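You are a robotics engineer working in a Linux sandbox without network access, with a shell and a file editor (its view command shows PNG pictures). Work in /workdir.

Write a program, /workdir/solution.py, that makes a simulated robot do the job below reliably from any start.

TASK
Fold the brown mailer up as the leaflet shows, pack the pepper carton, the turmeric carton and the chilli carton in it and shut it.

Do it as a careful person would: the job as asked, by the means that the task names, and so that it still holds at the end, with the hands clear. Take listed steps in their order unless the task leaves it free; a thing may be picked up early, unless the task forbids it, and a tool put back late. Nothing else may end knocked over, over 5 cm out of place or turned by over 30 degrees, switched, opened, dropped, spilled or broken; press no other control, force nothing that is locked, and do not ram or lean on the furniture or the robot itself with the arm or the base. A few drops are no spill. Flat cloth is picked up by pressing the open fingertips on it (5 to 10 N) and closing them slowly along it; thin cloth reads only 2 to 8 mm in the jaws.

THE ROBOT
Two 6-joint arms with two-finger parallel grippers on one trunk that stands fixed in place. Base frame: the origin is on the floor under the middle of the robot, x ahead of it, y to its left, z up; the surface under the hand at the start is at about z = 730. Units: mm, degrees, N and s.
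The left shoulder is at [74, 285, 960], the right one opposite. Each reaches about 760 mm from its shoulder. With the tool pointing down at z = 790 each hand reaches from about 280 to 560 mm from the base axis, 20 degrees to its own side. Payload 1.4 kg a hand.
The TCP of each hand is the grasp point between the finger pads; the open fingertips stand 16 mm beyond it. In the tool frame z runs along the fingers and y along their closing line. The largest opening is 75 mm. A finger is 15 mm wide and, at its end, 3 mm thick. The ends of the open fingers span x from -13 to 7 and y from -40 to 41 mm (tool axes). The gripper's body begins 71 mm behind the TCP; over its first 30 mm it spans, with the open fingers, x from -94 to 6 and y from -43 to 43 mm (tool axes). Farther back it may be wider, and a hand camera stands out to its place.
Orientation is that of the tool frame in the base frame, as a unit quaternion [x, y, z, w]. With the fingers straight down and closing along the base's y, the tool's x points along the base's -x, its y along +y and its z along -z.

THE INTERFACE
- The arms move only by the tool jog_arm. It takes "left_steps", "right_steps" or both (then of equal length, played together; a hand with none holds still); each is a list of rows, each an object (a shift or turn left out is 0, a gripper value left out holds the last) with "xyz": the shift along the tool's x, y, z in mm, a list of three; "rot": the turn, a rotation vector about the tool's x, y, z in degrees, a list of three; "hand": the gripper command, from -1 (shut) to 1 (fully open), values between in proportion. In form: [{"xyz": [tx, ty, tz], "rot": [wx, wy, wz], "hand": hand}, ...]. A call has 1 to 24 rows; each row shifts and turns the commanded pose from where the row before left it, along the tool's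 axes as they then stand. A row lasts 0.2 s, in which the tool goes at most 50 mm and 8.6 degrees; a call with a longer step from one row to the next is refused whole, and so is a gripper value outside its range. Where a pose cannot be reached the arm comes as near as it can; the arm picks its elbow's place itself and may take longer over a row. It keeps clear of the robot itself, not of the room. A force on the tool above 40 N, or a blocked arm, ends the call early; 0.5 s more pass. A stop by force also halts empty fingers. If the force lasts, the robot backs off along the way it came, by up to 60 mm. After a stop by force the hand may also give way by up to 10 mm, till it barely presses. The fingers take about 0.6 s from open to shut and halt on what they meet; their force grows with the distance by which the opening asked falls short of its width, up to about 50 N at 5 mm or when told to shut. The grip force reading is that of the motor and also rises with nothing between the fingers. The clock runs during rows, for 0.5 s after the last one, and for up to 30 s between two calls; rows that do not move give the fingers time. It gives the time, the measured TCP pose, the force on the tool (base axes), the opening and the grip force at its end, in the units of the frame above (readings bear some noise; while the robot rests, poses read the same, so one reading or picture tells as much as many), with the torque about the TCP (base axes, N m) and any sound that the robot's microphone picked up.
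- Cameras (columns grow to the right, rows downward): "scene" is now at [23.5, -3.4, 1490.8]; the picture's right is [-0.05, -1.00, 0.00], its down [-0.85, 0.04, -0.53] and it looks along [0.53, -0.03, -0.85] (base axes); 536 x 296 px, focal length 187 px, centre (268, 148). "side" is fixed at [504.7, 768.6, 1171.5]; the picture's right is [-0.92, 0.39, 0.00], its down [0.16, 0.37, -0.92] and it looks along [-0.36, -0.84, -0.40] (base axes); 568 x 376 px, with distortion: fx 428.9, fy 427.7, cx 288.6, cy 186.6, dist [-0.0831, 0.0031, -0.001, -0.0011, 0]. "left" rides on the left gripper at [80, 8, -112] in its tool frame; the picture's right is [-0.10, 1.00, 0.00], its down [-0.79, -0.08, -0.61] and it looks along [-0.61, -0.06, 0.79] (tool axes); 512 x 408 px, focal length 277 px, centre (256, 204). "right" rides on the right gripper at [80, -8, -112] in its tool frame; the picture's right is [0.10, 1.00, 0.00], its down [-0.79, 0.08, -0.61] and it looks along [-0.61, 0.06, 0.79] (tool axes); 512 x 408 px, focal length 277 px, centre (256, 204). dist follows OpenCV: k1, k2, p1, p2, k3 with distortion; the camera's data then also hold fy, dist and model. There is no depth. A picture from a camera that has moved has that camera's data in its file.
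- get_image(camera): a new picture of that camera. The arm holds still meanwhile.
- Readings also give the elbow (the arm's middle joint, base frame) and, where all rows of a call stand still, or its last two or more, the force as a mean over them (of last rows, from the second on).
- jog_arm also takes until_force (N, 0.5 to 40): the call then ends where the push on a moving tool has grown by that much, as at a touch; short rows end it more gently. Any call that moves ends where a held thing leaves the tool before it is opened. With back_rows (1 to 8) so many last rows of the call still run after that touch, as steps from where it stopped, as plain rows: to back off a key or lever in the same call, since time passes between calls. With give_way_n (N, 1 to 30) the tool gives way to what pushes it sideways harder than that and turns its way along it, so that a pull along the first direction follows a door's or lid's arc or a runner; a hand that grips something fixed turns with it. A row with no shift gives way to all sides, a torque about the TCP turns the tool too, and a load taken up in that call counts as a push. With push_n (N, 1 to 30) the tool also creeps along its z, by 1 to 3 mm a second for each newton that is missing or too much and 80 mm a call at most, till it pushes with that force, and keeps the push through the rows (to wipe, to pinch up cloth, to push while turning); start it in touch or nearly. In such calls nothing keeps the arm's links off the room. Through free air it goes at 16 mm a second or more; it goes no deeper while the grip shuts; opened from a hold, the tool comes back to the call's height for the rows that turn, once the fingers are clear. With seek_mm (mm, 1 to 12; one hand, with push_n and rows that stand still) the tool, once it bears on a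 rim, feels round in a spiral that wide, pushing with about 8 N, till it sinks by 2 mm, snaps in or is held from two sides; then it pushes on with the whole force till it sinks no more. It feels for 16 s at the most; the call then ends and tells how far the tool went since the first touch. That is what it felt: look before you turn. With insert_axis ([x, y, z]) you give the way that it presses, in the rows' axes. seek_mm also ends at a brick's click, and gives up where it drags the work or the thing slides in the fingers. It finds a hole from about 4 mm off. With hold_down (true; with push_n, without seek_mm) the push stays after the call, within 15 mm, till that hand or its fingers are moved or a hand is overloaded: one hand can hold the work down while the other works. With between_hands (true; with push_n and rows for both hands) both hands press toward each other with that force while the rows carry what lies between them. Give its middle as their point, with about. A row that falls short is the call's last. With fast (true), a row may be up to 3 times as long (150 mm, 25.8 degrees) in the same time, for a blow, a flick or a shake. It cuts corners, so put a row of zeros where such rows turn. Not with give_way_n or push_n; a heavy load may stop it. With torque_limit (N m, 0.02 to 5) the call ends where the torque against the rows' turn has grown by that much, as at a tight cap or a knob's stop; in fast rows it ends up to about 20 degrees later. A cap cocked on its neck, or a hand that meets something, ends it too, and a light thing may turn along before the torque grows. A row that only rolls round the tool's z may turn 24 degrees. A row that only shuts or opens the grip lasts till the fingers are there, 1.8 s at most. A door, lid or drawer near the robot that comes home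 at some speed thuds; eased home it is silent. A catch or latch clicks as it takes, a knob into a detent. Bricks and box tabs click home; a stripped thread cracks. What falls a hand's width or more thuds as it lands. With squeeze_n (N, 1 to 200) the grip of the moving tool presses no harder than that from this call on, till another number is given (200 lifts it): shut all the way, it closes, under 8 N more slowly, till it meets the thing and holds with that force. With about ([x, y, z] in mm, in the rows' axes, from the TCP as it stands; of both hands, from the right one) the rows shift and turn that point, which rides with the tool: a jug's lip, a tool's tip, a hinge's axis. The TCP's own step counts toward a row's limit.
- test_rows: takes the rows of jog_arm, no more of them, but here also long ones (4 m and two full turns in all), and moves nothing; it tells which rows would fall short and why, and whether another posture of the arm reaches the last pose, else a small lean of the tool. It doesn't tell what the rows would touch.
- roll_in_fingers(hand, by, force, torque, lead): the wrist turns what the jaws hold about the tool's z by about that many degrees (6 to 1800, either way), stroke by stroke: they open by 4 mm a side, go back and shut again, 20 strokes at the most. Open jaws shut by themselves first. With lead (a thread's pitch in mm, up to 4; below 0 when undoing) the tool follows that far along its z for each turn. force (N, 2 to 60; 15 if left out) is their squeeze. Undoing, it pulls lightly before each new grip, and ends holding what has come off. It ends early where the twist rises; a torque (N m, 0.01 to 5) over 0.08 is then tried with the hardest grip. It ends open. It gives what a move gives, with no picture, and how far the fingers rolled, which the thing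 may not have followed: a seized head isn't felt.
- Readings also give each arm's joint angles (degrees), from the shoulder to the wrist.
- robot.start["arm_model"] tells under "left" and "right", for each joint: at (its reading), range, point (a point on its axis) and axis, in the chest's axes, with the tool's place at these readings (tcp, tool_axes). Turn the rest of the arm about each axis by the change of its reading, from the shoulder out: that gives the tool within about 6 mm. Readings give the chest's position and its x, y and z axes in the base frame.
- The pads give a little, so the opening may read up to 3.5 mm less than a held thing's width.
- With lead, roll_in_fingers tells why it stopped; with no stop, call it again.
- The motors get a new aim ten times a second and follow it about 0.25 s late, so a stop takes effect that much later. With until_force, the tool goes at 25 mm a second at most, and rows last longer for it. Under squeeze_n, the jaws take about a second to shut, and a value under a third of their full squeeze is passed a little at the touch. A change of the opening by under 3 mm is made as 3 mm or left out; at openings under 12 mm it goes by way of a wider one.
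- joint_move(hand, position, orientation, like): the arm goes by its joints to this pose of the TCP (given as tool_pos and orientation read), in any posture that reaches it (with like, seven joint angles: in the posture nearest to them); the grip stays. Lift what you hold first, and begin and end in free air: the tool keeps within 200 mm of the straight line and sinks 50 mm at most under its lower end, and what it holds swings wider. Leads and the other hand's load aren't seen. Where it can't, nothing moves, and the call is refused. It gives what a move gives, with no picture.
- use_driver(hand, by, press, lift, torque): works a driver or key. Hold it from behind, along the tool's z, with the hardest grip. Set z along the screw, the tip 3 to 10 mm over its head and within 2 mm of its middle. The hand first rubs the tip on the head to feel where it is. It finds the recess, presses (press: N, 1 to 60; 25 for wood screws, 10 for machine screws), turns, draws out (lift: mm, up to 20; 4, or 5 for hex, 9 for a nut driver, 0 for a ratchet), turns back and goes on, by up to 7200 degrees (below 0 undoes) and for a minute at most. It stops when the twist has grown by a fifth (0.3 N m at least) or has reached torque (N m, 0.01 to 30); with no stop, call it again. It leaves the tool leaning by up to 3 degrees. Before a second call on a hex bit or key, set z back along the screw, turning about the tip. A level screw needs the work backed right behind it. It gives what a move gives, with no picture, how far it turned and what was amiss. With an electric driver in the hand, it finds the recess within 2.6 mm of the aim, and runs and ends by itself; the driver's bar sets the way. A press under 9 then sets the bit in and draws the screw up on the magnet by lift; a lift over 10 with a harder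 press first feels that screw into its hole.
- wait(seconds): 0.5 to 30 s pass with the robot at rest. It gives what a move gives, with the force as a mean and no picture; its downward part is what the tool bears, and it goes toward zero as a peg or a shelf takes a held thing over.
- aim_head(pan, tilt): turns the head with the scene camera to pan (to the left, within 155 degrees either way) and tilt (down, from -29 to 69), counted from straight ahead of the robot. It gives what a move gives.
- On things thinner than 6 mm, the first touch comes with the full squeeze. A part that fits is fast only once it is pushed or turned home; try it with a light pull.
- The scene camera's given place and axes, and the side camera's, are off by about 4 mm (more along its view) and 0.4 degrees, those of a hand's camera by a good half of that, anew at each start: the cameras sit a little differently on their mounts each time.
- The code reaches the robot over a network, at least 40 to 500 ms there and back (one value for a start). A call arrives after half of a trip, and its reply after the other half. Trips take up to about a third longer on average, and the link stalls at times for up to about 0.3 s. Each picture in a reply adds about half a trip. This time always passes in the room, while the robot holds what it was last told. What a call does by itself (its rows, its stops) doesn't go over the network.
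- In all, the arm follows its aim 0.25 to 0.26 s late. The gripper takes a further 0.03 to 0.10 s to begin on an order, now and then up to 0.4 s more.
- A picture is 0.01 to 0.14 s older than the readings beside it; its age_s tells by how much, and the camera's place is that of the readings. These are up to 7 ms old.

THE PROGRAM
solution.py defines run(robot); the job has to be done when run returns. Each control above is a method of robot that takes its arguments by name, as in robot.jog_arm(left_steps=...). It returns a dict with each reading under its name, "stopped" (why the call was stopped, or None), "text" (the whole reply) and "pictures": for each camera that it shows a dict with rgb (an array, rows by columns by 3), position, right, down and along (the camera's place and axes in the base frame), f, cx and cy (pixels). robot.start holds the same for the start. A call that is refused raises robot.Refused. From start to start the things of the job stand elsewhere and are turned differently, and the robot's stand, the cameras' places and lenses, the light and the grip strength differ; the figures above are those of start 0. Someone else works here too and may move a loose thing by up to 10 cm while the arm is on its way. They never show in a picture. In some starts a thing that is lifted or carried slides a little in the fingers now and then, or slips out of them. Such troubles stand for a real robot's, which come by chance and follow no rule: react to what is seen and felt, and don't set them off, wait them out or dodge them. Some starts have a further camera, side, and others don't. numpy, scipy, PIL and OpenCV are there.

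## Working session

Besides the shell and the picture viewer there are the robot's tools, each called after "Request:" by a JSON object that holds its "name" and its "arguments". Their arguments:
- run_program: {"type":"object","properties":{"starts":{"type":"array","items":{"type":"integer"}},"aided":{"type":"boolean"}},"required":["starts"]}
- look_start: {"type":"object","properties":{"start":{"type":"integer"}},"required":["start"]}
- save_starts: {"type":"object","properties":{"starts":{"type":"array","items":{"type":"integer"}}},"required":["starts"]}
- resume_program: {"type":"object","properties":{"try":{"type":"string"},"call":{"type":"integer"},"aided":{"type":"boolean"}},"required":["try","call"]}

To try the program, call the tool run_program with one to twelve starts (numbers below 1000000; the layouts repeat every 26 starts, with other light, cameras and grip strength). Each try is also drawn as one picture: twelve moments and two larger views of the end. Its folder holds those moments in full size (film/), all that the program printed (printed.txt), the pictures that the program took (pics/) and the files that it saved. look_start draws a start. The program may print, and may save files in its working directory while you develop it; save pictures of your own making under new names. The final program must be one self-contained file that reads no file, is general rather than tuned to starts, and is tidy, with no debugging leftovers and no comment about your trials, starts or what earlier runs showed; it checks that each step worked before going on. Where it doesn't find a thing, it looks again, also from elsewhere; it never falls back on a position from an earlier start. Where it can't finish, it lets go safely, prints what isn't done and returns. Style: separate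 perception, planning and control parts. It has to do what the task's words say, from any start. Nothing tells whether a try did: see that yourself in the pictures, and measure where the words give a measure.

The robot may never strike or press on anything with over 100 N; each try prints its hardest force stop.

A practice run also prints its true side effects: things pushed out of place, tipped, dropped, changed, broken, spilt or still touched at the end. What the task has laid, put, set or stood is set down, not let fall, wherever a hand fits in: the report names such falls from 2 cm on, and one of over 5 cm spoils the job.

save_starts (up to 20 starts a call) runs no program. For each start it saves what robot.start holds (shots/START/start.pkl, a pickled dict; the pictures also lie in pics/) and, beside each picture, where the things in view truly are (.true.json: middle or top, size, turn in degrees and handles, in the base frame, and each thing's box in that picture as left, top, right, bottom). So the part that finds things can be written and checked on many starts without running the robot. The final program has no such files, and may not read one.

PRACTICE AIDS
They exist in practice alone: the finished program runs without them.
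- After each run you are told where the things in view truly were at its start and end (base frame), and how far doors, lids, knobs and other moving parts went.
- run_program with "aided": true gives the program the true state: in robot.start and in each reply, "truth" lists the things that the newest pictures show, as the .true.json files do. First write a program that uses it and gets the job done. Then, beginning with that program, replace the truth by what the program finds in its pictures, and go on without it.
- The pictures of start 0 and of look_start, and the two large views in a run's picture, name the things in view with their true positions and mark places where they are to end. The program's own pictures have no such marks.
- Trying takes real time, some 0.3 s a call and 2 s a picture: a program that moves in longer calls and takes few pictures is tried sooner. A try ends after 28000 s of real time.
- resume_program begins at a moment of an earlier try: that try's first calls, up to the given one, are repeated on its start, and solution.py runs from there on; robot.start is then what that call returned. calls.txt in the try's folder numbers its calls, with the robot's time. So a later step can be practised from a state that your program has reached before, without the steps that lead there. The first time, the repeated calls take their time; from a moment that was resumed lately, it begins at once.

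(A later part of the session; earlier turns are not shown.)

```bash
cd /workdir; wc -l src/*.py; cat src/job.py
```

```text
   232 src/arms.py
    58 src/blank.py
   108 src/cartons.py
   609 src/job.py
   151 src/kin.py
     9 src/main.py
   123 src/pic.py
    99 src/route.py
    71 src/solid.py
   233 src/stage.py
   201 src/strokes.py
   368 src/track.py
   108 src/world.py
   188 src/x_dev.py
  2558 total


class Worker:
    """The moves and looks that all steps are made of."""
    FLAT_VIEWS = [((62, 40, 0), (8, -12), -60, 310), ((95, 40, 0), (5, -14), 0, 270), ((62, 40, 0), (20, 10), -90, 240),
                  ((62, 40, 0), (45, -5), -90, 260), ((62, 40, 0), (12, -33), -96, 250), ((62, 40, 0), (35, 0), -140, 260),
                  ((62, 40, 0), (32, 0), 0, 250)]
    BOX_VIEWS = [((40, 15, 45), (14, -20), -55, 300), ((30, 15, 45), (42, -8), -20, 290), ((35, 15, 45), (16, -36), -96, 290),
                 ((45, 15, 45), (45, -8), -90, 290)]
    HIGH_VIEW = ((60, 10, 0), (10, -14), -55, 420)

    def __init__(self, robot):
        self.robot, self.world, self.driver = robot, World(), Driver(robot)
        self.arms, self.move = self.driver.arms, self.driver.move
        self.eyes, self.strokes = Eyes(robot, self.arms, self.world), Strokes(self.world)
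        self.router, self.stager = Router(self.arms, self.world), Stager(self.arms, self.world)
        self.holder = self.carried = self.other_folds = None

    def reach(self, goals):
        goals = {side: self.arms[side].nearest(goal) for side, goal in goals.items()}
        try:
            moves = self.router.plan(goals)
        except NoWay:
            if len(goals) < 2:
                raise
            self.reach({RIGHT: self.stager.at_rest(RIGHT)})
            moves = self.router.plan(goals)
        for paths in moves:
            self.driver.play(paths)
            for side in paths:
                self.arms[side].aim = goals[side]

    def stroke(self, side, keys, speed=60.0, rest=0):
        if min(self.stager.gap({side: key.aim, -side: self.arms[-side].aim}) for key in keys) < 3:
            raise NoWay('the other hand is in the way')
        self.eyes.tracker.loosen(**{crease: 9.0 for key in keys for crease in key.angles})
        aims = [key.aim for key in keys]
        try:
            self.move({side: aims}, speed, rest)
        except Slip:
            if side == self.holder:
                raise
            passed = np.argmin([np.linalg.norm(self.arms[side].where(aim.tip) - aim.point) for aim in aims])
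            self.move({side: aims[passed:]}, speed, rest)
        for key in keys:
            self.world.angles.update(key.angles)

    def bear_down(self, ways):
        """Moves fingertips that press on the card, and sets one deeper or higher if its push is far from the wanted one."""
        self.move(ways, 45, rest=1)
        for _ in range(4):
            lacks = {arm: 1 + arm.force[2] / arm.aim.force[2] for arm in map(self.arms.get, ways)}
            if aims := {arm.side: arm.aim.sunk(np.clip(4 * lack, -2, 3)) for arm, lack in lacks.items() if abs(lack) > 0.6}:
                self.move(aims, 45, rest=1)

    def press(self, side, aim, others=None):
        """One hand presses the card down, while the other may go to its place."""
        self.reach({side: aim.backed(20), **(others or {})})
        self.bear_down({side: [aim.backed(3), aim]})

    def shift(self, side, shifts, through=()):
        """Moves a hand by the first of these shifts that it has room for."""
        aims = [(through[-1] if through else self.arms[side].aim).moved(shift) for shift in shifts]
        self.move({side: [*through, next((aim for aim in aims if self.stager.room(side, aim) > 1.5), aims[-1])]}, 110)

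    def withdraw(self, side, way, through=()):
        """Draws a hand back along its fingers, or more upwards where it has to."""
        along = (through[-1] if through else self.arms[side].aim).R[:, 2]
        self.shift(side, [part * way * unit(lift * Z - along) for part in (1, 0.6, 0.3) for lift in (0, 1, 9)], through)

    def let_go(self, side, opening=30.0):
        arm = self.arms[side]
        if self.holder == side:
            self.holder = None
            self.eyes.tracker.loosen(front=6)
        self.withdraw(side, 50, [arm.aim.backed(0), arm.aim.backed(0).opened(max(opening, arm.aim.opening))])

    def go_to_view(self, view, sides, frame=None):
        """Brings these hands to a viewpoint, and tells which of them got there."""
        frame = level(*self.world.mailer[:2, 3], -90, BOARD_Z) if frame is None else frame
        frame[0, 3] = max(frame[0, 3], 300)
        goals = {side: self.stager.viewpoint(side, frame, *view) for side in sides}
        for some in [sides] + [[side] for side in sides if len(sides) > 1]:
            if self.stager.gap({side: goals[side] if side in some else arm.aim for side, arm in self.arms.items()}) > 20:
                with suppress(NoWay):
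                    self.reach({side: goals[side] for side in some})
                    return some
        return []

    def free_hands(self):
        return [side for side in self.arms if side != self.holder]

    def views(self):
        return self.BOX_VIEWS if self.world.angles['back'] > 30 else self.FLAT_VIEWS[:4]

    def look(self, shift=6.0, turn=3.0, views=None, or_else=None):
        """Looks at the mailer with the free hands, from more viewpoints where the first ones do not bear the model out."""
        tracker, pictures = self.eyes.tracker, []
        tracker.loosen(shift, turn, **{name: 9 if name in (or_else or {}) else 1.5 for name in CREASES})
        for view in views or self.views():
            pictures = (pictures + [self.eyes.picture(side) for side in self.go_to_view(view, self.free_hands())])[-2:]
            if len(pictures) > 1:
                if tracker.update(pictures, False, or_else):
                    return pictures
                tracker.loosen(6, 3)
                if tracker.update(pictures, True, or_else):
                    return pictures
        raise Trouble('the mailer is not where it was')

    def calibrate(self, views):
        """Looks at the resting mailer from several postures, to learn where the hands truly are."""
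        pictures = []
        for view in views:
            taken = [self.eyes.picture(side) for side in self.go_to_view(view, self.free_hands())]
            pictures += [picture for picture in taken if self.eyes.tracker.update([picture])]
        if len({picture.arm.side for picture in pictures}) < 2:
            raise Trouble('the hands do not see the mailer')
        return pictures

    def survey(self):
        """Finds the mailer from the head, with the hands out of the way."""
        self.reach({side: self.stager.aside(side) for side in self.arms})
        for pan, tilt in ((0, 58), (-20, 50), (20, 66)):
            self.robot.aim_head(pan=pan, tilt=tilt)
            scene = self.eyes.picture()
            if (self.eyes.find_blank if self.world.angles['back'] < 30 else self.eyes.find_mailer)(scene):
                return scene
        raise Trouble('the mailer is not found')

    def recover(self):
        """Frees the hands and finds the mailer again, from high above it or from the head."""
        for ask_head in (False, True, True):
            try:
                self.clear_hands()
                if ask_head:
                    self.survey()
                self.look(12, 6, [self.HIGH_VIEW], self.other_folds)
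                return self.look(3, 2)
            except Trouble as trouble:
                print(f'While looking again: {trouble}.')
        raise Failure('finding the mailer again')

    def clear_hands(self):
        """Sets down what is carried, lets go and lifts both hands over all that may stand on the board."""
        if self.carried:
            (side, aim), self.carried = self.carried, None
            if self.arms[side].width > 34:
                self.reach({side: aim.moved(72 * Z)})
                self.move({side: aim.backed(0)}, 60)
        for side in sorted(self.arms, key=lambda side: side == self.holder):
            arm = self.arms[side]
            arm.carry()
            if self.stager.room(side, arm.aim, self.world.obstacles()) < 25 or arm.where(TIP)[2] < BOARD_Z + 70:
                with suppress(Trouble):
                    self.let_go(side, 45 if side == self.holder or arm.width > 0.6 else 0)
        self.holder = None
        for side, arm in self.arms.items():
            if (rise := BOARD_Z + 200 - arm.where(TIP)[2]) > 10:
                with suppress(Trouble):
                    self.shift(side, [part * rise * (Z - side * out * Y) for part in (1, 0.7, 0.4) for out in (0.3, 0)])

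    def give_up(self):
        try:
            self.clear_hands()
        except (Trouble, self.robot.Refused) as trouble:
            print(f'The hands are not clear: {trouble}.')

    def ensure(self, what, done, action, tries=3):
        """Acts until the pictures show that a step is done."""
        for _ in range(tries):
            if done():
                return
            try:
                action()
            except Trouble as trouble:
                print(f'While {what}: {trouble}.')
                self.recover()
        if not done():
            raise Failure(what)


class Job(Worker):
    """The steps of the leaflet, in their order."""
    LEANING_SLOPE, LID_SLOPE, TUCK_SLOPE = 73.0, 94.0, 118.0
    SPRUNG_LID = dict(lid=46.0, tuck=58.0, wingL=92.0, wingR=100.0)
    row_closed = False

    def work(self):
        angles = self.world.angles
        self.get_ready()
        self.ensure('folding the front wall up', lambda: angles['front'] > 55, self.fold_front)
        self.ensure('lifting the lid', lambda: angles['back'] > 35, self.lift_lid)
        self.ensure('folding the back wall up', lambda: angles['back'] > 78, self.fold_back)
        for side in (LEFT, RIGHT):
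            self.fold_ears(side)
        for side in (RIGHT, LEFT):
            self.ensure('rolling the side walls in', lambda: self.world.locked(side), lambda: self.roll_side(side), 4)
        for name in CartonFinder.COLOURS:
            self.ensure(f'packing the {name} carton', lambda: name in self.world.packed, lambda: self.pack(name), 5)
        self.ensure('pushing the cartons together', lambda: self.row_closed, self.close_row, 4)
        self.ensure('shutting the lid', self.is_shut, self.shut_lid)

    def get_ready(self):
        self.ensure('looking for the blank', lambda: self.eyes.tracker.knows_arms(), self.first_look)

    def first_look(self):
        pictures = [self.survey()]
        pictures += [picture for side in self.arms if self.eyes.tracker.update([picture := self.eyes.picture(side)])]
        self.eyes.find_cartons(pictures + self.calibrate(self.FLAT_VIEWS[:2]))

    def lay_blank(self, goal):
        misses = [np.inf]

        def placed():
            """On its place, or near it and no nearer for the last drag."""
            misses.append(self.stager.miss(goal))
            return misses[-1] < 1 or 0.8 * misses[-2] < misses[-1] < 1.8

        self.ensure('clearing the board', lambda: not self.stager.in_the_way(goal), lambda: self.clear_way(goal), 8)
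        self.ensure('laying the blank straight', placed, lambda: self.drag(goal), 12)

    def clear_way(self, goal):
        name = self.stager.in_the_way(goal)[0]
        side = self.stager.nearer_hand(name)
        self.pull_carton(side, name, self.stager.free_spot(side, name, self.stager.taken_ground(goal)))

    def drag(self, goal):
        """Slides the blank under two fingertips. The soft arms trail behind, so they push ahead until they have arrived."""
        end, ways = self.stager.drag(goal)
        self.reach({side: way[0].moved(21 * Z) for side, way in ways.items()})
        self.bear_down({side: [way[0].moved(2 * Z), way[0].pushing(-11 * Z)] for side, way in ways.items()})
        self.bear_down({side: self.strokes.slide(ways[side], arm.aim, 0.5 * arm.force[2]) for side, arm in self.arms.items()})
        for _ in range(6):
            lags = {side: (way[-1].point - self.arms[side].where()) * [1, 1, 0] for side, way in ways.items()}
            if max(map(np.linalg.norm, lags.values())) < 3:
                break
            self.bear_down({side: self.arms[side].aim.pushing(0.7 * lag / (np.linalg.norm(lag) + 0.1) ** 0.5) for side, lag in lags.items()})
        self.move({side: [replace(arm.aim, force=-11 * Z), ways[side][-1].moved(25 * Z)] for side, arm in self.arms.items()}, 100)
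        self.world.mailer = end
        self.look(8, 4)

    def fold_front(self):
        self.lay_blank(self.stager.edge_place())
        if not self.eyes.tracker.knows_arms(closely=True):
            self.calibrate(self.FLAT_VIEWS[1:])
        under, over, away = self.strokes.front_wall()
        self.press(LEFT, self.strokes.press(LEFT, -10, 24, (30, 15), -44), {RIGHT: under[0].aim})
        self.stroke(RIGHT, under[1:], 40)
        self.stroke(RIGHT, over, rest=1)
        self.stroke(RIGHT, away, 100)
        self.withdraw(LEFT, 40)
        self.look()

    def pinch_wall(self, side, u, lean):
        """Takes the front wall between the fingers, follows its edge up and draws the mailer to its work place."""
        grip, front = self.strokes.wall_grip(side, u, lean), np.radians(self.world.angles['front'])
        slack, drop = 52 * np.cos(front), 52 * (1 - np.sin(front))
        around = grip.moved(-slack / 2 * self.world.mailer[:3, 1] - drop * Z).opened(34 + abs(slack))
        self.reach({side: around.backed(48 + drop), -side: self.stager.at_rest(-side)})
        self.holder = side
        self.move({side: [around, grip]}, rest=2)
        if self.arms[side].width < 0.6:
            raise Trouble('the front wall is not between the fingers')
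        place = self.stager.work_place()
        self.move({side: self.strokes.wall_grip(side, u, lean, place)}, 40)
        self.world.mailer = place
        self.eyes.tracker.settle(front=90.0)

    def release_wall(self):
        """Lets the front wall go; it leans out until a side wall holds its ear."""
        if self.holder:
            self.let_go(self.holder, 40)
            self.world.angles['front'] = 86.0 if any(map(self.world.locked, self.arms)) else 68.0

    def hold_wall(self, side):
        """Pinches the front wall, sets the mailer on its work place and holds it down there."""
        if self.holds_wall(side):
            return
        self.release_wall()
        if self.world.mailer[0, 3] < self.stager.NEAREST:
            self.pinch_wall(side, 40, 15)
            self.release_wall()
            self.look(8, 4)
        self.pinch_wall(side, 49 if self.world.locked(side) else 56, 36)
        self.move({side: replace(self.arms[side].aim, force=-8 * Z)}, 40)
        if self.world.angles['outer' + SUFFIX[-side]] < 25:
            self.eyes.tracker.loosen(**{ear + SUFFIX[-side]: 7 for ear in ('fear', 'bear') if self.world.angles[ear + SUFFIX[-side]] > 30})
        self.look(8, 4)
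        if not self.holds_wall(side):
            raise Trouble('the front wall has slid in the fingers')
< truncated lines 307-333 >
...ck=5, lid=1, wingR=wing)
        self.eyes.tracker.loosen(5, 2, back=2, lid=2, wingR=2.9)
        self.eyes.tracker.update([self.eyes.picture(RIGHT)])
        self.stroke(RIGHT, strokes.lid_lift(), 80)
        self.withdraw(LEFT, 50)
        self.look(8, 4)

    def fold_back(self):
        self.square_up()
        rise, over, away = self.strokes.back_wall()
        self.press(LEFT, self.strokes.flap_press(LEFT), {RIGHT: rise[0].aim})
        self.stroke(RIGHT, rise[1:], 80)
        self.stroke(RIGHT, over, 40)
        self.driver.wait(5)
        self.stroke(RIGHT, away, 100)
        self.withdraw(LEFT, 50)
        self.world.angles.update(front=64, bearL=-15, bearR=-15)
        self.eyes.tracker.loosen(front=9, bearL=9, bearR=9)
        self.look(10, 5)

    def open_ears(self, side):
        return [wall for wall in ('back', 'front') if self.world.angles[wall[0] + 'ear' + SUFFIX[side]] < 72]

    def fold_ears(self, side):
        self.ensure('folding the ears in', lambda: not self.open_ears(side), lambda: self.fold_ear(side), 6)

    def fold_ear(self, side):
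        self.hold_wall(-side)
        for wall in self.open_ears(side)[:1]:
            keys, away = self.strokes.ear(side, wall)
            self.reach({side: keys[0].aim.backed(35)})
            self.stroke(side, keys, 70, rest=2)
            self.stroke(side, away, 100)
            self.eyes.tracker.loosen(**{'wing' + SUFFIX[side]: 6})
            self.look(4, 2.5)
            if wall in self.open_ears(side):
                self.release_wall()

    def stand_back(self, side):
        """Takes the lid, pushes the back wall upright with it and leans it back out of the way."""
        self.hold_wall(-side)
        self.take_lid(side)
        self.world.angles.update(back=90, lid=-5)
        upright, push = self.strokes.lid_grip(side, self.LEANING_SLOPE), 0 if self.world.locked(-side) else 6
        self.move({side: [upright, replace(upright, force=self.world.mailer[:3, :3] @ [0, -push, -3])]}, 40)
        self.driver.wait(3)
        self.move({side: [upright, upright.opened(40), upright.opened(40).backed(90)]}, 70)
        self.world.angles['wing' + SUFFIX[side]] = 6
        self.eyes.tracker.loosen(back=6 * bool(push), lid=9, wingR=6, wingL=6)
        self.look(3, 2)

    def roll_side(self, side):
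        strokes, angles = self.strokes, self.world.angles
        self.hold_wall(-side)
        if angles['outer' + SUFFIX[side]] < 25:
            self.fold_ears(side)
        self.ensure('standing the back wall up', lambda: self.world.free_to_roll(side), lambda: self.stand_back(side))
        self.hold_wall(-side)
        held, (under, roll, shut) = self.arms[-side].aim, strokes.side_wall(side)
        if angles['outer' + SUFFIX[side]] > 25:
            over = strokes.over_wall(side)
            self.reach({side: over[0].aim})
            self.stroke(side, over[1:] + roll[-1:])
        else:
            self.reach({side: under[0]})
            tipping = [strokes.tipped(held, -side, 8)] * 2 + [held.backed(0), held]
            self.move({side: under[1:] + [roll[0].aim, roll[1].aim], -side: tipping}, 50)
            self.stroke(side, roll[2:], 70)
        self.stroke(side, shut, 40, rest=1)
        self.release_wall()
        self.shift(-side, [side * way * Y + 10 * Z for way in (110, 80, 55)])
        clicked = self.latch_wall(side)
        self.eyes.tracker.loosen(wingR=9, wingL=9, back=9)
        self.look(10, 5)
        if clicked and self.world.locked(side):
            folds = dict(outer=89.5, top=87, inner=93, fear=89.5, bear=89.5)
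            self.eyes.tracker.settle(**{name + SUFFIX[side]: angle for name, angle in folds.items()})
            self.eyes.tracker.settle(**{wall: 89.5 for wall in ('front', 'back') if angles[wall] > 78})

    def latch_wall(self, side):
        """Shutting the tilted fingers lifts a side wall's tab over the base; tilting them on pushes it into its slot, with a click."""
        clamp, self.holder = self.strokes.wall_clamp, side
        self.driver.sounds()
        for first in (10, 14, 8, 18):
            self.move({side: [clamp(side, first, 30), clamp(side, first)]}, rest=2)
            for tilt in range(first + 8, 27, 4) if self.arms[side].width < 6 + 0.65 * first else ():
                if 'click' not in self.driver.heard:
                    self.move({side: clamp(side, tilt, force=(2, 0, -8))}, rest=1)
            self.move({side: self.arms[side].aim.backed(0).opened(30)}, 80)
            if clicked := 'click' in self.driver.sounds():
                break
        self.move({side: clamp(side, 0, 27).moved(side * 8 * self.world.mailer[:3, 0])}, 80)
        self.let_go(side)
        return clicked

    def see_carton(self, side, name):
        """Looks for a carton with one hand from where it is, then from above its last place, then from the head."""
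        if self.eyes.find_cartons([self.eyes.picture(side)], [name]).get(name, 99) < 3:
            return
        if name in self.world.cartons:
            place = self.world.cartons[name][:2, 3]
            for lean in (-15, -40, 15):
                if self.go_to_view(((0, 0, 10), (0, lean), -90, 290), [side], self.stager.facing(side, place)):
                    if self.eyes.find_cartons([self.eyes.picture(side)], [name]).get(name, 99) < 6:
                        return
        self.world.note_carton(name)
        self.eyes.find_cartons([self.survey()] + [self.eyes.picture(side) for side in self.arms], [name])
        if name not in self.world.cartons:
            raise Trouble(f'the {name} carton is not found')

    def still_there(self, side, name):
        expected = self.world.cartons[name][:3, 3].copy()
        self.see_carton(side, name)
        return np.linalg.norm(self.world.cartons[name][:3, 3] - expected) < 25

    def pull_carton(self, side, name, goal):
        """Draws a carton over the board towards a goal."""
        first, *_ = self.stager.carton_pull(side, name, goal)
        self.reach({side: self.stager.hovering(first), -side: self.stager.at_rest(-side)})
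        if not self.still_there(side, name):
            return
        first, last, end = self.stager.carton_pull(side, name, goal)
        self.reach({side: first.moved(25 * Z)})
        self.move({side: first}, 50, rest=1)
        self.move({side: [first.towards(last, 0.2)]}, 40)
        self.move({side: last}, 70, rest=1)
        off = last.moved(6 * unit(first.point - last.point))
        self.move({side: [off.moved(8 * Z), off.moved(25 * Z), self.stager.hovering(off)]}, 100)
        self.world.cartons[name][:2, 3] = end
        self.see_carton(side, name)

    def take_carton(self, name):
        """Grips a carton across its width, after drawing it to where that can be done. Gives the hand and its lean."""
        if name not in self.world.cartons:
            self.see_carton(RIGHT, name)
        for _ in range(9):
            side = self.stager.nearer_hand(name)
            self.reach({-side: self.stager.at_rest(-side)})
            if not (grip := self.stager.carton_grip(side, name)):
                self.pull_carton(side, name, self.stager.free_spot(side, name))
                continue
            self.reach({side: grip[1].moved(45 * Z)})
            if self.still_there(side, name) and (grip := self.stager.carton_grip(side, name)):
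                lean, aim = grip
                self.reach({side: aim.moved(25 * Z)})
                touching = replace(aim, force=-2.5 * Z)
                self.move({side: [aim.moved(9 * Z), aim.moved(4.5 * Z), aim, touching, touching.opened(30)]}, rest=2)
                if abs(self.arms[side].width - 38.5) > 3:
                    raise Trouble(f'the {name} carton is not between the fingers')
                return side, lean
        raise Trouble(f'the {name} carton cannot be taken')

    def pack(self, name):
        self.square_up()
        side, lean = self.take_carton(name)
        arm, tracker = self.arms[side], self.eyes.tracker
        self.world.note_carton(name)
        self.holder, self.carried = side, (side, arm.aim)
        self.move({side: arm.aim.moved(72 * Z)}, 100)
        arm.carry(self.stager.held_carton(lean))
        self.reach({side: self.stager.carton_place(side, lean)[0].moved(-35 * self.world.mailer[:3, 1])})
        tracker.loosen(3, 1.5)
        if not tracker.update([self.eyes.picture(side)]):
            self.look()
        home = self.lower_carton(side, lean)
        self.move({side: home}, 40, rest=1)
        self.holder = self.carried = None
        arm.carry()
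        aside = self.world.mailer[:3, 0] / 3
        self.move({side: [home.moved(max(width - 40, 0) * aside).opened(width) for width in (34, 34, 37, 37, 41, 41, 45)]}, rest=2)
        if len(self.world.packed) == 1:
            self.move({side: [arm.aim.backed(26), *self.stager.carton_shove(side)]}, 50)
        self.withdraw(side, 70)
        self.see_packed(name)

    def lower_carton(self, side, lean):
        """Lowers the carried carton to the mailer's floor, a little to one side if it lands on something."""
        for nudge in (0, 3.5, -3.5):
            over, down, home = self.stager.carton_place(side, lean, nudge)
            self.reach({side: over})
            self.move({side: [down.towards(over, 0.25), down]}, 50, rest=1)
            if self.arms[side].where()[2] < down.point[2] + 4.5:
                return home
            self.move({side: over}, 80)
        raise Trouble('the carton does not go down')

    def see_packed(self, name):
        """Looks into the mailer, from more viewpoints if the first do not show a carton."""
        for first in range(len(self.BOX_VIEWS)):
            pictures = self.look(4, 2, self.BOX_VIEWS[first:] + self.BOX_VIEWS[:first])
            if name in self.eyes.find_cartons(pictures, [name], 14):
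                return

    def close_row(self):
        """Pushes the cartons together from both side walls, to make room for the lid's wings.

        A finger that lands on a carton drags it off the wall instead, and has to come again."""
        finger, heights = self.strokes.row_finger, dict.fromkeys(self.arms, 23)
        self.reach({side: finger(side, 68, 32).backed(55) for side in self.arms})
        self.move({side: [finger(side, 68, 32), finger(side, 80, 28)] for side in self.arms})
        for _ in range(3):
            heights = {side: z if self.arms[side].bears_down() else z - 4 for side, z in heights.items()}
            self.move({side: finger(side, 80, z, push=3) for side, z in heights.items()}, 40, rest=1)
        landed = any(arm.bears_down() for arm in self.arms.values())
        ways = {side: self.strokes.row_squeeze(side, z) for side, z in heights.items()}
        self.move({side: squeeze for side, (squeeze, _) in ways.items()}, 30, rest=2)
        span = np.linalg.norm(self.arms[LEFT].where() - self.arms[RIGHT].where())
        self.move({side: away for side, (_, away) in ways.items()}, 80)
        self.eyes.find_cartons(self.look(4, 2), doubt=5)
        self.row_closed = not landed and span < 3 * CARTON[0] + 24 and len(self.world.packed) == len(CartonFinder.COLOURS)

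    def is_shut(self):
        return self.world.lid_slope() > 172

    def take_lid(self, side, others=None):
        strokes, slope = self.strokes, self.world.lid_slope()
        grip = replace(strokes.lid_grip(side, slope, 60), R=strokes.lid_grip(side, max(slope, 72)).R)
        self.reach({side: grip.backed(90), **(others or {})})
        self.move({side: [grip, strokes.lid_grip(side, max(slope, 76), 12), strokes.lid_grip(side, max(slope, 78))]}, 70, rest=2)
        if self.arms[side].width < 0.6:
            raise Trouble('the lid is not between the fingers')

    def tilt_lid(self, slope):
        self.world.mailer = self.stager.work_place()
        self.stroke(self.holder, [Key(self.strokes.lid_grip(self.holder, slope), {'lid': slope - self.world.angles['back']})], 50)

    def release_lid(self, side, slope):
        self.move({side: self.strokes.lid_release(side, slope)}, 70)
        wing = 'wing' + SUFFIX[side]
        self.world.angles[wing] = min(self.world.angles[wing], 98)

    def fold_wing(self, side):
        self.look()
        slope = self.world.lid_slope()
        keys = self.strokes.wing(side, slope)
        self.reach({side: keys[0].aim.backed(30)})
        self.stroke(side, keys[:4], 70)
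        self.stroke(side, keys[4:], 50, rest=2)
        if self.arms[side].width > 9:
            raise Trouble('the wing does not fold flat')
        return slope

    def shut_lid(self):
        self.fold_wings()
        self.other_folds = self.SPRUNG_LID
        opening = self.fold_tuck()
        strokes = self.strokes
        self.stroke(LEFT, [strokes.tuck(LEFT, slope, 118, opening, lean) for slope, lean in ((132, 12), (144, 22), (157, 30))], 40)
        self.stroke(LEFT, [strokes.lid_top(LEFT, *key) for key in ((159, 36, 10, 2), (165, 50, 0, 2), (180, 50, -5, 6))], 40, rest=2)
        self.withdraw(LEFT, 115)
        self.world.angles['lid'] = 90
        self.look(8, 4, or_else=self.SPRUNG_LID)

    def fold_wings(self):
        """The left hand steadies the lid while the right one folds its wing; that one then holds the lid by it."""
        if self.world.lid_slope() > 112 or self.world.angles['wingL'] > 45:
            keys = self.strokes.lid_prop(LEFT, self.TUCK_SLOPE + 2)
            self.reach({LEFT: keys[0].aim.backed(60), RIGHT: self.stager.at_rest(RIGHT)})
            self.holder = LEFT
            self.stroke(LEFT, keys)
            self.fold_wing(RIGHT)
            self.withdraw(LEFT, 80)
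        else:
            self.square_up()
            self.take_lid(LEFT, {RIGHT: self.stager.at_rest(RIGHT)})
            self.holder = LEFT
            self.tilt_lid(self.LID_SLOPE)
            self.release_lid(LEFT, self.fold_wing(RIGHT))
        self.holder = RIGHT
        for _ in range(3):
            if self.world.angles['wingL'] < 84:
                self.tilt_lid(self.LID_SLOPE)
                self.release_lid(LEFT, self.fold_wing(LEFT))
            self.tilt_lid(self.TUCK_SLOPE)
            self.look(8, 4)
            if self.world.angles['wingL'] >= 84:
                return
        raise Trouble('the left wing does not stay in')

    def fold_tuck(self):
        """Folds the tuck over and pinches it against the lid till the wings stop it. Gives the fingers' opening."""
        tuck, slope = partial(self.strokes.tuck, LEFT, self.world.lid_slope()), self.world.lid_slope()
        self.reach({LEFT: tuck(-35, 44).aim})
        self.stroke(LEFT, [tuck(angle, 44, push=push) for angle, push in ((0, 0), (35, 2), (65, 3), (95, 4.5), (118, 5))])
        for opening in (34, 30, 26, 22, 18):
            self.stroke(LEFT, [tuck(118, opening, push=4)], rest=2)
            if self.arms[LEFT].squeeze > 1.8:
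                break
        self.stroke(LEFT, [tuck(118, opening)])
        self.release_lid(RIGHT, slope)
        self.holder = None
        self.reach({RIGHT: self.stager.at_rest(RIGHT)})
        return opening
```

```bash
cd /workdir; sed -n 300,340p src/job.py; cat src/stage.py
```

```text
            self.hold_wall(LEFT)
            self.release_wall()
            self.look()

    def lift_lid(self):
        """Tips the blank to get a finger under the lid, and gives the back wall its first fold."""
        if self.stager.cramped():
            self.lay_blank(self.stager.work_place())
        self.pinch_wall(LEFT, 40, 15)
        self.look(8, 4)
        strokes, grip, wing = self.strokes, self.arms[LEFT].aim, max(self.world.angles['wingR'], 10)
        beside = [strokes.under_lid(*point).aim for point in ((142, 150, 22), (138, 150, 7), (100 if wing < 20 else 68, 150, 6))]
        self.reach({RIGHT: beside[0]})
        self.move({LEFT: [strokes.tipped(grip, LEFT, 10)] * 2, RIGHT: beside[1:]})
        self.move({LEFT: [grip, grip.opened(30), grip.opened(30).moved(44 * Z)]})
        self.holder = None
        self.press(LEFT, strokes.press(LEFT, 66, -8, (40, -6), -140))
        self.world.angles.update(front=74, back=5, lid=1, wingR=wing)
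        self.eyes.tracker.loosen(5, 2, back=2, lid=2, wingR=2.9)
        self.eyes.tracker.update([self.eyes.picture(RIGHT)])
        self.stroke(RIGHT, strokes.lid_lift(), 80)
        self.withdraw(LEFT, 50)
        self.look(8, 4)

    def fold_back(self):
        self.square_up()
        rise, over, away = self.strokes.back_wall()
        self.press(LEFT, self.strokes.flap_press(LEFT), {RIGHT: rise[0].aim})
        self.stroke(RIGHT, rise[1:], 80)
        self.stroke(RIGHT, over, 40)
        self.driver.wait(5)
        self.stroke(RIGHT, away, 100)
        self.withdraw(LEFT, 50)
        self.world.angles.update(front=64, bearL=-15, bearR=-15)
        self.eyes.tracker.loosen(front=9, bearL=9, bearR=9)
        self.look(10, 5)

    def open_ears(self, side):
        return [wall for wall in ('back', 'front') if self.world.angles[wall[0] + 'ear' + SUFFIX[side]] < 72]

    def fold_ears(self, side):


def turn_between(first, last):
    """The shorter turn from one pose to another; half a turn goes by way of heading zero."""
    turn = wrap(heading(last) - heading(first))
    return turn if abs(turn) < 165 else heading(last) - heading(first)


def way_between(first, last, count):
    """Poses along a straight, evenly turning way over the board."""
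    turn = turn_between(first, last)
    return [pose(rot(Z, turn * t) @ first[:3, :3], first[:3, 3] + (last - first)[:3, 3] * t) for t in np.linspace(0, 1, count)]


Pull = namedtuple('Pull', 'gap z opening longest cameras leans')


class Stager:
    """Picks places on the board, and how the hands stand there so that they keep clear of things and of the robot."""
    TIPS, NEAREST = 6, 290.0
    BEST_PLACE, CORNER, OVERHANG = np.array([382.0, 4.0]), np.array([70.0, -87.0, 0.0]), 16.0
    SLOTS = [(-42, -47), (9, 9), (48, 46)]
    LANES = np.array([(u, v, 0) for u in range(100, 201, 20) for v in range(110, 191, 20)]
                     + [(s * u, v, 0) for s in (-1, 1) for u in range(190, 271, 20) for v in range(-45, 26, 14)])
    LEANS = [lean for lean in product(range(-60, 61, 12), range(-60, 37, 6)) if np.hypot(*lean) < 66]
    UPRIGHT = [lean for lean in LEANS if np.hypot(*lean) < 33]
    RAKE = Pull(14, 6, 28, 999, (-90, 90), [(0, v) for v in range(-50, 51, 10)])
    HOOKS = Pull(16, 6, 0, 75, (0, 180), LEANS), Pull(9, 9, 0, 75, (0, 180), LEANS)
    PRESSES = [Pull(-inside, 17, 0, 90, (90, -90, 45, 135, 0, 180), leans) for leans, inside in product((UPRIGHT, LEANS), (19, 12))]

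    def __init__(self, arms, world):
        self.arms, self.world = arms, world

    def room(self, side, aim, things=np.zeros((0, 3))):
        """The least clearance of an arm at an aim, its joints' limits included."""
        arm = self.arms[side]
        q = arm.solve(replace(aim, force=np.zeros(3)))
        margin = arm.kin.margin(q)
        if margin < -10:
            return 1.5 * margin
        solids = arm.solids(q, aim.opening)
        beads, sizes = solids.beads()
        each = solids.distances(things).min(1, initial=99)
        each[:self.TIPS] += 5
        floor = (self.world.headroom(beads) - sizes)[solids.owner >= self.TIPS].min() + 4
        return min(1.5 * margin, floor, (TRUNK.distances(beads) - sizes).min() - 8, each.min())

    def gap(self, aims):
        """How far the arms are apart at these aims."""
        right, left = (self.arms[side].solids(self.arms[side].solve(aims[side]), aims[side].opening) for side in (RIGHT, LEFT))
        beads, sizes = left.beads()
        return (right.distances(beads) - sizes).min()

    def best_place(self, insets):
        """Where the mailer faces the robot, with a corner of its flat front wall one of these ways inside the board's near edge."""
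        spots = [(along, inset - BOARD[1] / 2, 0) for along in range(-400, 401) for inset in insets]
        spots = (apply(self.world.board, np.array(spots)) - apply(level(0, 0, -90, 0), self.CORNER))[:, :2]
        return level(*spots[np.argmin((spots - self.BEST_PLACE) ** 2 @ [3, 1])], -90, BOARD_Z + 1)

    def cramped(self):
        """Whether the board's near edge lies under the robot's platform, where no finger gets at it."""
        return self.best_place([0])[0, 3] < self.NEAREST

    def off_leaflet(self, frame, points):
        """A pose of the mailer, drawn back as far as these points of it need."""
        return pose(p=min(self.world.before_leaflet(points).min() - 8, 0) * self.world.board[:3, 1]) @ frame

    def edge_place(self):
        """Where a corner of the flat front wall overhangs the board: its near edge if that is free, else its far one."""
        if not self.cramped():
            return self.best_place([-self.OVERHANG])
        along = apply(inv(self.world.board), [*self.BEST_PLACE, 0])[0]
        return self.world.board @ pose(rot(Z, 180), [along, BOARD[1] / 2 + self.CORNER[1] + 2, 1])

    def work_place(self):
        """Where the mailer faces the robot, with room behind it for its lid and for a hand."""
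        if not self.cramped():
            return self.best_place(range(-25, 12, 3))
        best = level(*self.BEST_PLACE, -90, BOARD_Z + 1)
        behind = 236 if self.world.angles['back'] < 30 else 205 if self.world.angles['back'] < 70 else 165
        return self.off_leaflet(best, apply(best, behind * Y[None]))

    def miss(self, goal):
        """How far the blank lies from a place, where 1 is as far as it may."""
        off = apply(self.world.mailer, self.CORNER) - apply(goal, self.CORNER)
        return max(abs(off @ self.world.board[:3, 1]) / 5, np.linalg.norm(off) / 18, abs(heading(inv(goal) @ self.world.mailer)) / 5)

    def taken_ground(self, goal):
        """Points on the board that the blank passes on its way to a goal, or the fingers as they slide under it there."""
        points = [self.world.card(frame) for frame in way_between(self.world.mailer, goal, 9)] + [apply(goal, self.LANES)]
        points.append(apply(self.work_place(), self.LANES[self.LANES[:, 1] < 100]))
        return cKDTree(np.concatenate(points)[:, :2])

    def in_the_way(self, goal):
        ground = self.taken_ground(goal)
        return [name for name, T in self.world.cartons.items() if ground.query(apply(T, CARTON_TOP)[:, :2])[0].min() < 14]

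    def nearer_hand(self, name):
        return min(self.arms, key=lambda side: np.linalg.norm(self.arms[side].kin.base - self.world.cartons[name][:3, 3]))

    def free_runs(self, name, spots):
        """What a carton lacks on its straight ways to these spots: room beside other things, and the board under it."""
        start = self.world.cartons[name][:2, 3]
        others = [apply(T, CARTON_TOP) for other, T in self.world.cartons.items() if other != name]
        things = cKDTree(np.concatenate([self.world.card()] + others)[:, :2])
        room = things.query(start + (spots - start)[:, None] * np.linspace(0.1, 1, 10)[:, None])[0]
        lacks = [42 - self.world.board_margin(spots), min(42, things.query(start)[0] - 4) - room.min(1)]
        return np.maximum(lacks, 0).sum(0), room[:, -1]

    def free_spot(self, side, name, ground=None):
        """A place on the board to which a carton can be drawn straight, and where the hand can take it however it lies."""
        spots = np.mgrid[200:720:10, -460:461:10].reshape(2, -1).T.astype(float)
        length, reach = (np.linalg.norm(spots - point[:2], axis=1) for point in (self.world.cartons[name][:, 3], self.arms[side].kin.base))
        lack, room = self.free_runs(name, spots)
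        lack += np.maximum(30 - length, 0) + (np.maximum(60 - ground.query(spots)[0], 0) if ground else 0)
        ease = np.minimum(np.min([spots[:, 0] - 320, 515 - reach, room - 70], 0), 25)
        return spots[np.argmax(ease * (0.3 if ground else 1) - 10 * lack - 0.06 * length)]

    def facing(self, side, point):
        """A frame on the board whose v points away from an arm's foot."""
        out = point[:2] - self.arms[side].kin.base[:2]
        return level(*point[:2], np.degrees(np.arctan2(out[1], out[0])) - 90, BOARD_Z)

    @staticmethod
    def hovering(aim):
        return aim.moved(25 * Z).backed(35).opened(60 - 30 * abs(aim.R[2, 1]))

    def fingertip(self, side, hand, spot, leans, things):
        """The room of a hand whose fingertips come down on a spot, and its aim, at the least of these leans that leaves enough."""
        best = -99, None
        for lean in sorted(leans, key=np.linalg.norm):
            aim = hand(*spot, lean=lean)
            if self.arms[side].margin(aim) > 3:
                room = min(self.room(side, at, things) for at in (aim, aim.moved(25 * Z), self.hovering(aim)))
                best = max(best, (min(room, 14) - 0.06 * np.linalg.norm(lean), aim), key=lambda option: option[0])
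                if room > 12:
                    break
        return best

    def carton_pull(self, side, name, goal):
        """The first and last aims of a pull towards a goal, and where it leaves the carton.

        Two fingertips rake it along from behind. Where they can't, one hooks it, or else presses on its top, for a short way."""
        carton, things = self.world.cartons[name], self.world.obstacles(but=name)
        whole = np.append(goal - carton[:2, 3], 0)
        pulls = [*product((self.RAKE, self.HOOKS[0], self.PRESSES[0]), [0]), *product(self.HOOKS, (0, 25, -25, 50, -50)), *product(self.PRESSES[1:], [0])]
        for (gap, z, opening, longest, cameras, leans), swerve in pulls:
            length, way = min(np.linalg.norm(whole), longest), rot(Z, swerve) @ unit(whole)
            frame, end = level(*carton[:2, 3], np.degrees(np.arctan2(way[1], way[0])) + 90, BOARD_Z), (carton[:3, 3] + length * way)[:2]
            if swerve and self.free_runs(name, end[None])[0] > 8:
                continue
            rim = apply(inv(frame) @ carton, CARTON_RIM)
            behind = rim[np.abs(rim[:, 0]) < 12 + opening / 2, 1].max() + gap if gap > 0 else rim[np.abs(rim[:, 0]) < 3, 1].min() - gap
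            for camera in cameras:
                hand = Hand(frame, side, camera=camera, tip=LOWEST, opening=opening)
                room, first = self.fingertip(side, hand, (0, behind, z), leans, things)
                if room > 1:
                    room, last = self.fingertip(side, hand, (0, min(behind, 22) - length, z), leans, things)
                if room > 1:
                    return *(replace(aim, force=-15 * (gap < 0) * Z) for aim in (first, last)), end
        raise Trouble(f'the {name} carton is out of reach')

    def carton_hold(self, side, frame, lean, opening):
        return Hand(frame, side, lean=(0, -lean), camera=-90, opening=opening)(0, -3, -3.5)

    def carton_grip(self, side, name):
        """How far the hand leans, and its aim, to take a carton across its width; None where there is no room for it."""
        things, options = self.world.obstacles(but=name), []
        for lean in (22, 27, 32, 37):
            for half in (0, 180):
                aim = self.carton_hold(side, self.world.cartons[name] @ pose(rot(Z, half)), lean, 66)
                room = min(self.room(side, aim.moved(z * Z), things) for z in (0, 45))
                options.append((min(room, 12) - 0.1 * abs(lean - 34), lean, aim))
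        room, *grip = max(options, key=lambda option: option[0])
        return grip if room > 4 else None

    def held_carton(self, lean):
        """A gripped carton as a solid in the tool's frame."""
        return inv(self.carton_hold(RIGHT, np.eye(4), lean, 0).pose()), CARTON / 2, 2.0

    def carton_place(self, side, lean, nudge=0.0):
        """Aims over the first free slot, down in it and at its end.

        The carton is tilted as far as it takes to keep the hand off the side walls and the lid."""
        down, home = max(self.SLOTS, key=lambda slot: min([abs(slot[1] - T[0, 3]) for T in self.world.packed.values()] + [30]))

        def hold(u, lift):
            roll, pitch = np.clip((abs(u) - 32) * 0.75, 0, 14), max(32 - lean, 0)
            frame = self.world.mailer @ pose(rot(Y, -np.sign(u) * roll) @ rot(X, pitch), [u, 6, 9.5 + lift + roll / 3 + pitch / 2])
            return self.carton_hold(side, frame, lean, 30)

        return hold(down + nudge, 72), hold(down + nudge, 1.5), hold(home, 0)

    def carton_shove(self, side):
        """The way of the shut fingers that push the second carton up to the first, to make room for the third."""
        shut = lambda u, z: self.carton_hold(side, self.world.mailer @ pose(p=[u, 10, z]), 32, 0)
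        return [shut(43, 34), shut(43, 15), shut(16, 15), shut(16, 15), shut(23, 16)]

    def drag(self, goal):
        """The way of the blank in one stroke towards a goal, and of the two fingertips that press on it."""
        first, turn = self.world.mailer, turn_between(self.world.mailer, goal)
        pivot = pose(p=[0, 60, 0])
        strokes = int(np.ceil(abs(turn) / 50 + 1e-6))
        frames = [F @ inv(pivot) for F in way_between(first @ pivot, goal @ pivot, 6 * strokes + 1)[:7]]
        frames = [first] + [self.off_leaflet(F, self.world.card(F)) for F in frames[1:]]
        across = frames[3][1, :3]
        ring = 12 * np.array([(np.cos(a), np.sin(a), 0) for a in np.arange(8) * np.pi / 4])
        things, options = [self.world.obstacles(frame=frames[k]) for k in (0, -1)], []
        for v, half, left, camera in product((0, 30, 60, 100, 140), (110, 90, 70), (0, 25, 50), (-70, -40)):
            spots = {s: v * Y + (left - s * half) * across for s in self.arms}
            if any((panel_at(spot + ring) < 0).any() for spot in spots.values()):
                continue
            ways = {s: [Hand(level(*apply(F, spot)[:2], -90, BOARD_Z + 1), s, (7, -6), camera, LOWEST)(0, 0, 1) for F in frames]
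                    for s, spot in spots.items()}
            ends = [{s: way[k] for s, way in ways.items()} for k in (0, -1)]
            room = [min(self.room(s, aim, near), self.world.board_margin(aim.point) - 14) for end, near in zip(ends, things) for s, aim in end.items()]
            room += [self.gap(end) - 18 for end in ends]
            room += [self.room(s, way[-1].moved(25 * unit(way[-1].point - way[-2].point + 1e-6 * Z))) for s, way in ways.items()]
            options.append((min(*room, 12) + 0.06 * half - 0.01 * (v + left) - 0.002 * camera, ways))
        return frames[-1], max(options, key=lambda option: option[0])[1]

    def viewpoint(self, side, frame, spot, lean, camera, distance):
        """An aim at which a spot of a frame lies in the clear upper part of a hand's picture."""
        return Hand(frame, side, lean, camera, np.array([80, -8, -112]) + distance * unit([-0.36, 0.03, 0.93]), 75)(*spot)

    def aside(self, side):
        """A hand out of the head's view of the board."""
        return Hand(level(300, 0, -90, BOARD_Z), side, lean=(10, -10), opening=75)(430, -20, 240)

    def at_rest(self, side):
        """A hand beside the mailer, out of the other's way."""
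        x, y = self.world.mailer[:2, 3]
        return Hand(level(max(x, 345), y, -90, BOARD_Z), side, lean=(20, -10), camera=-60, opening=75)(190, -30, 130)
```

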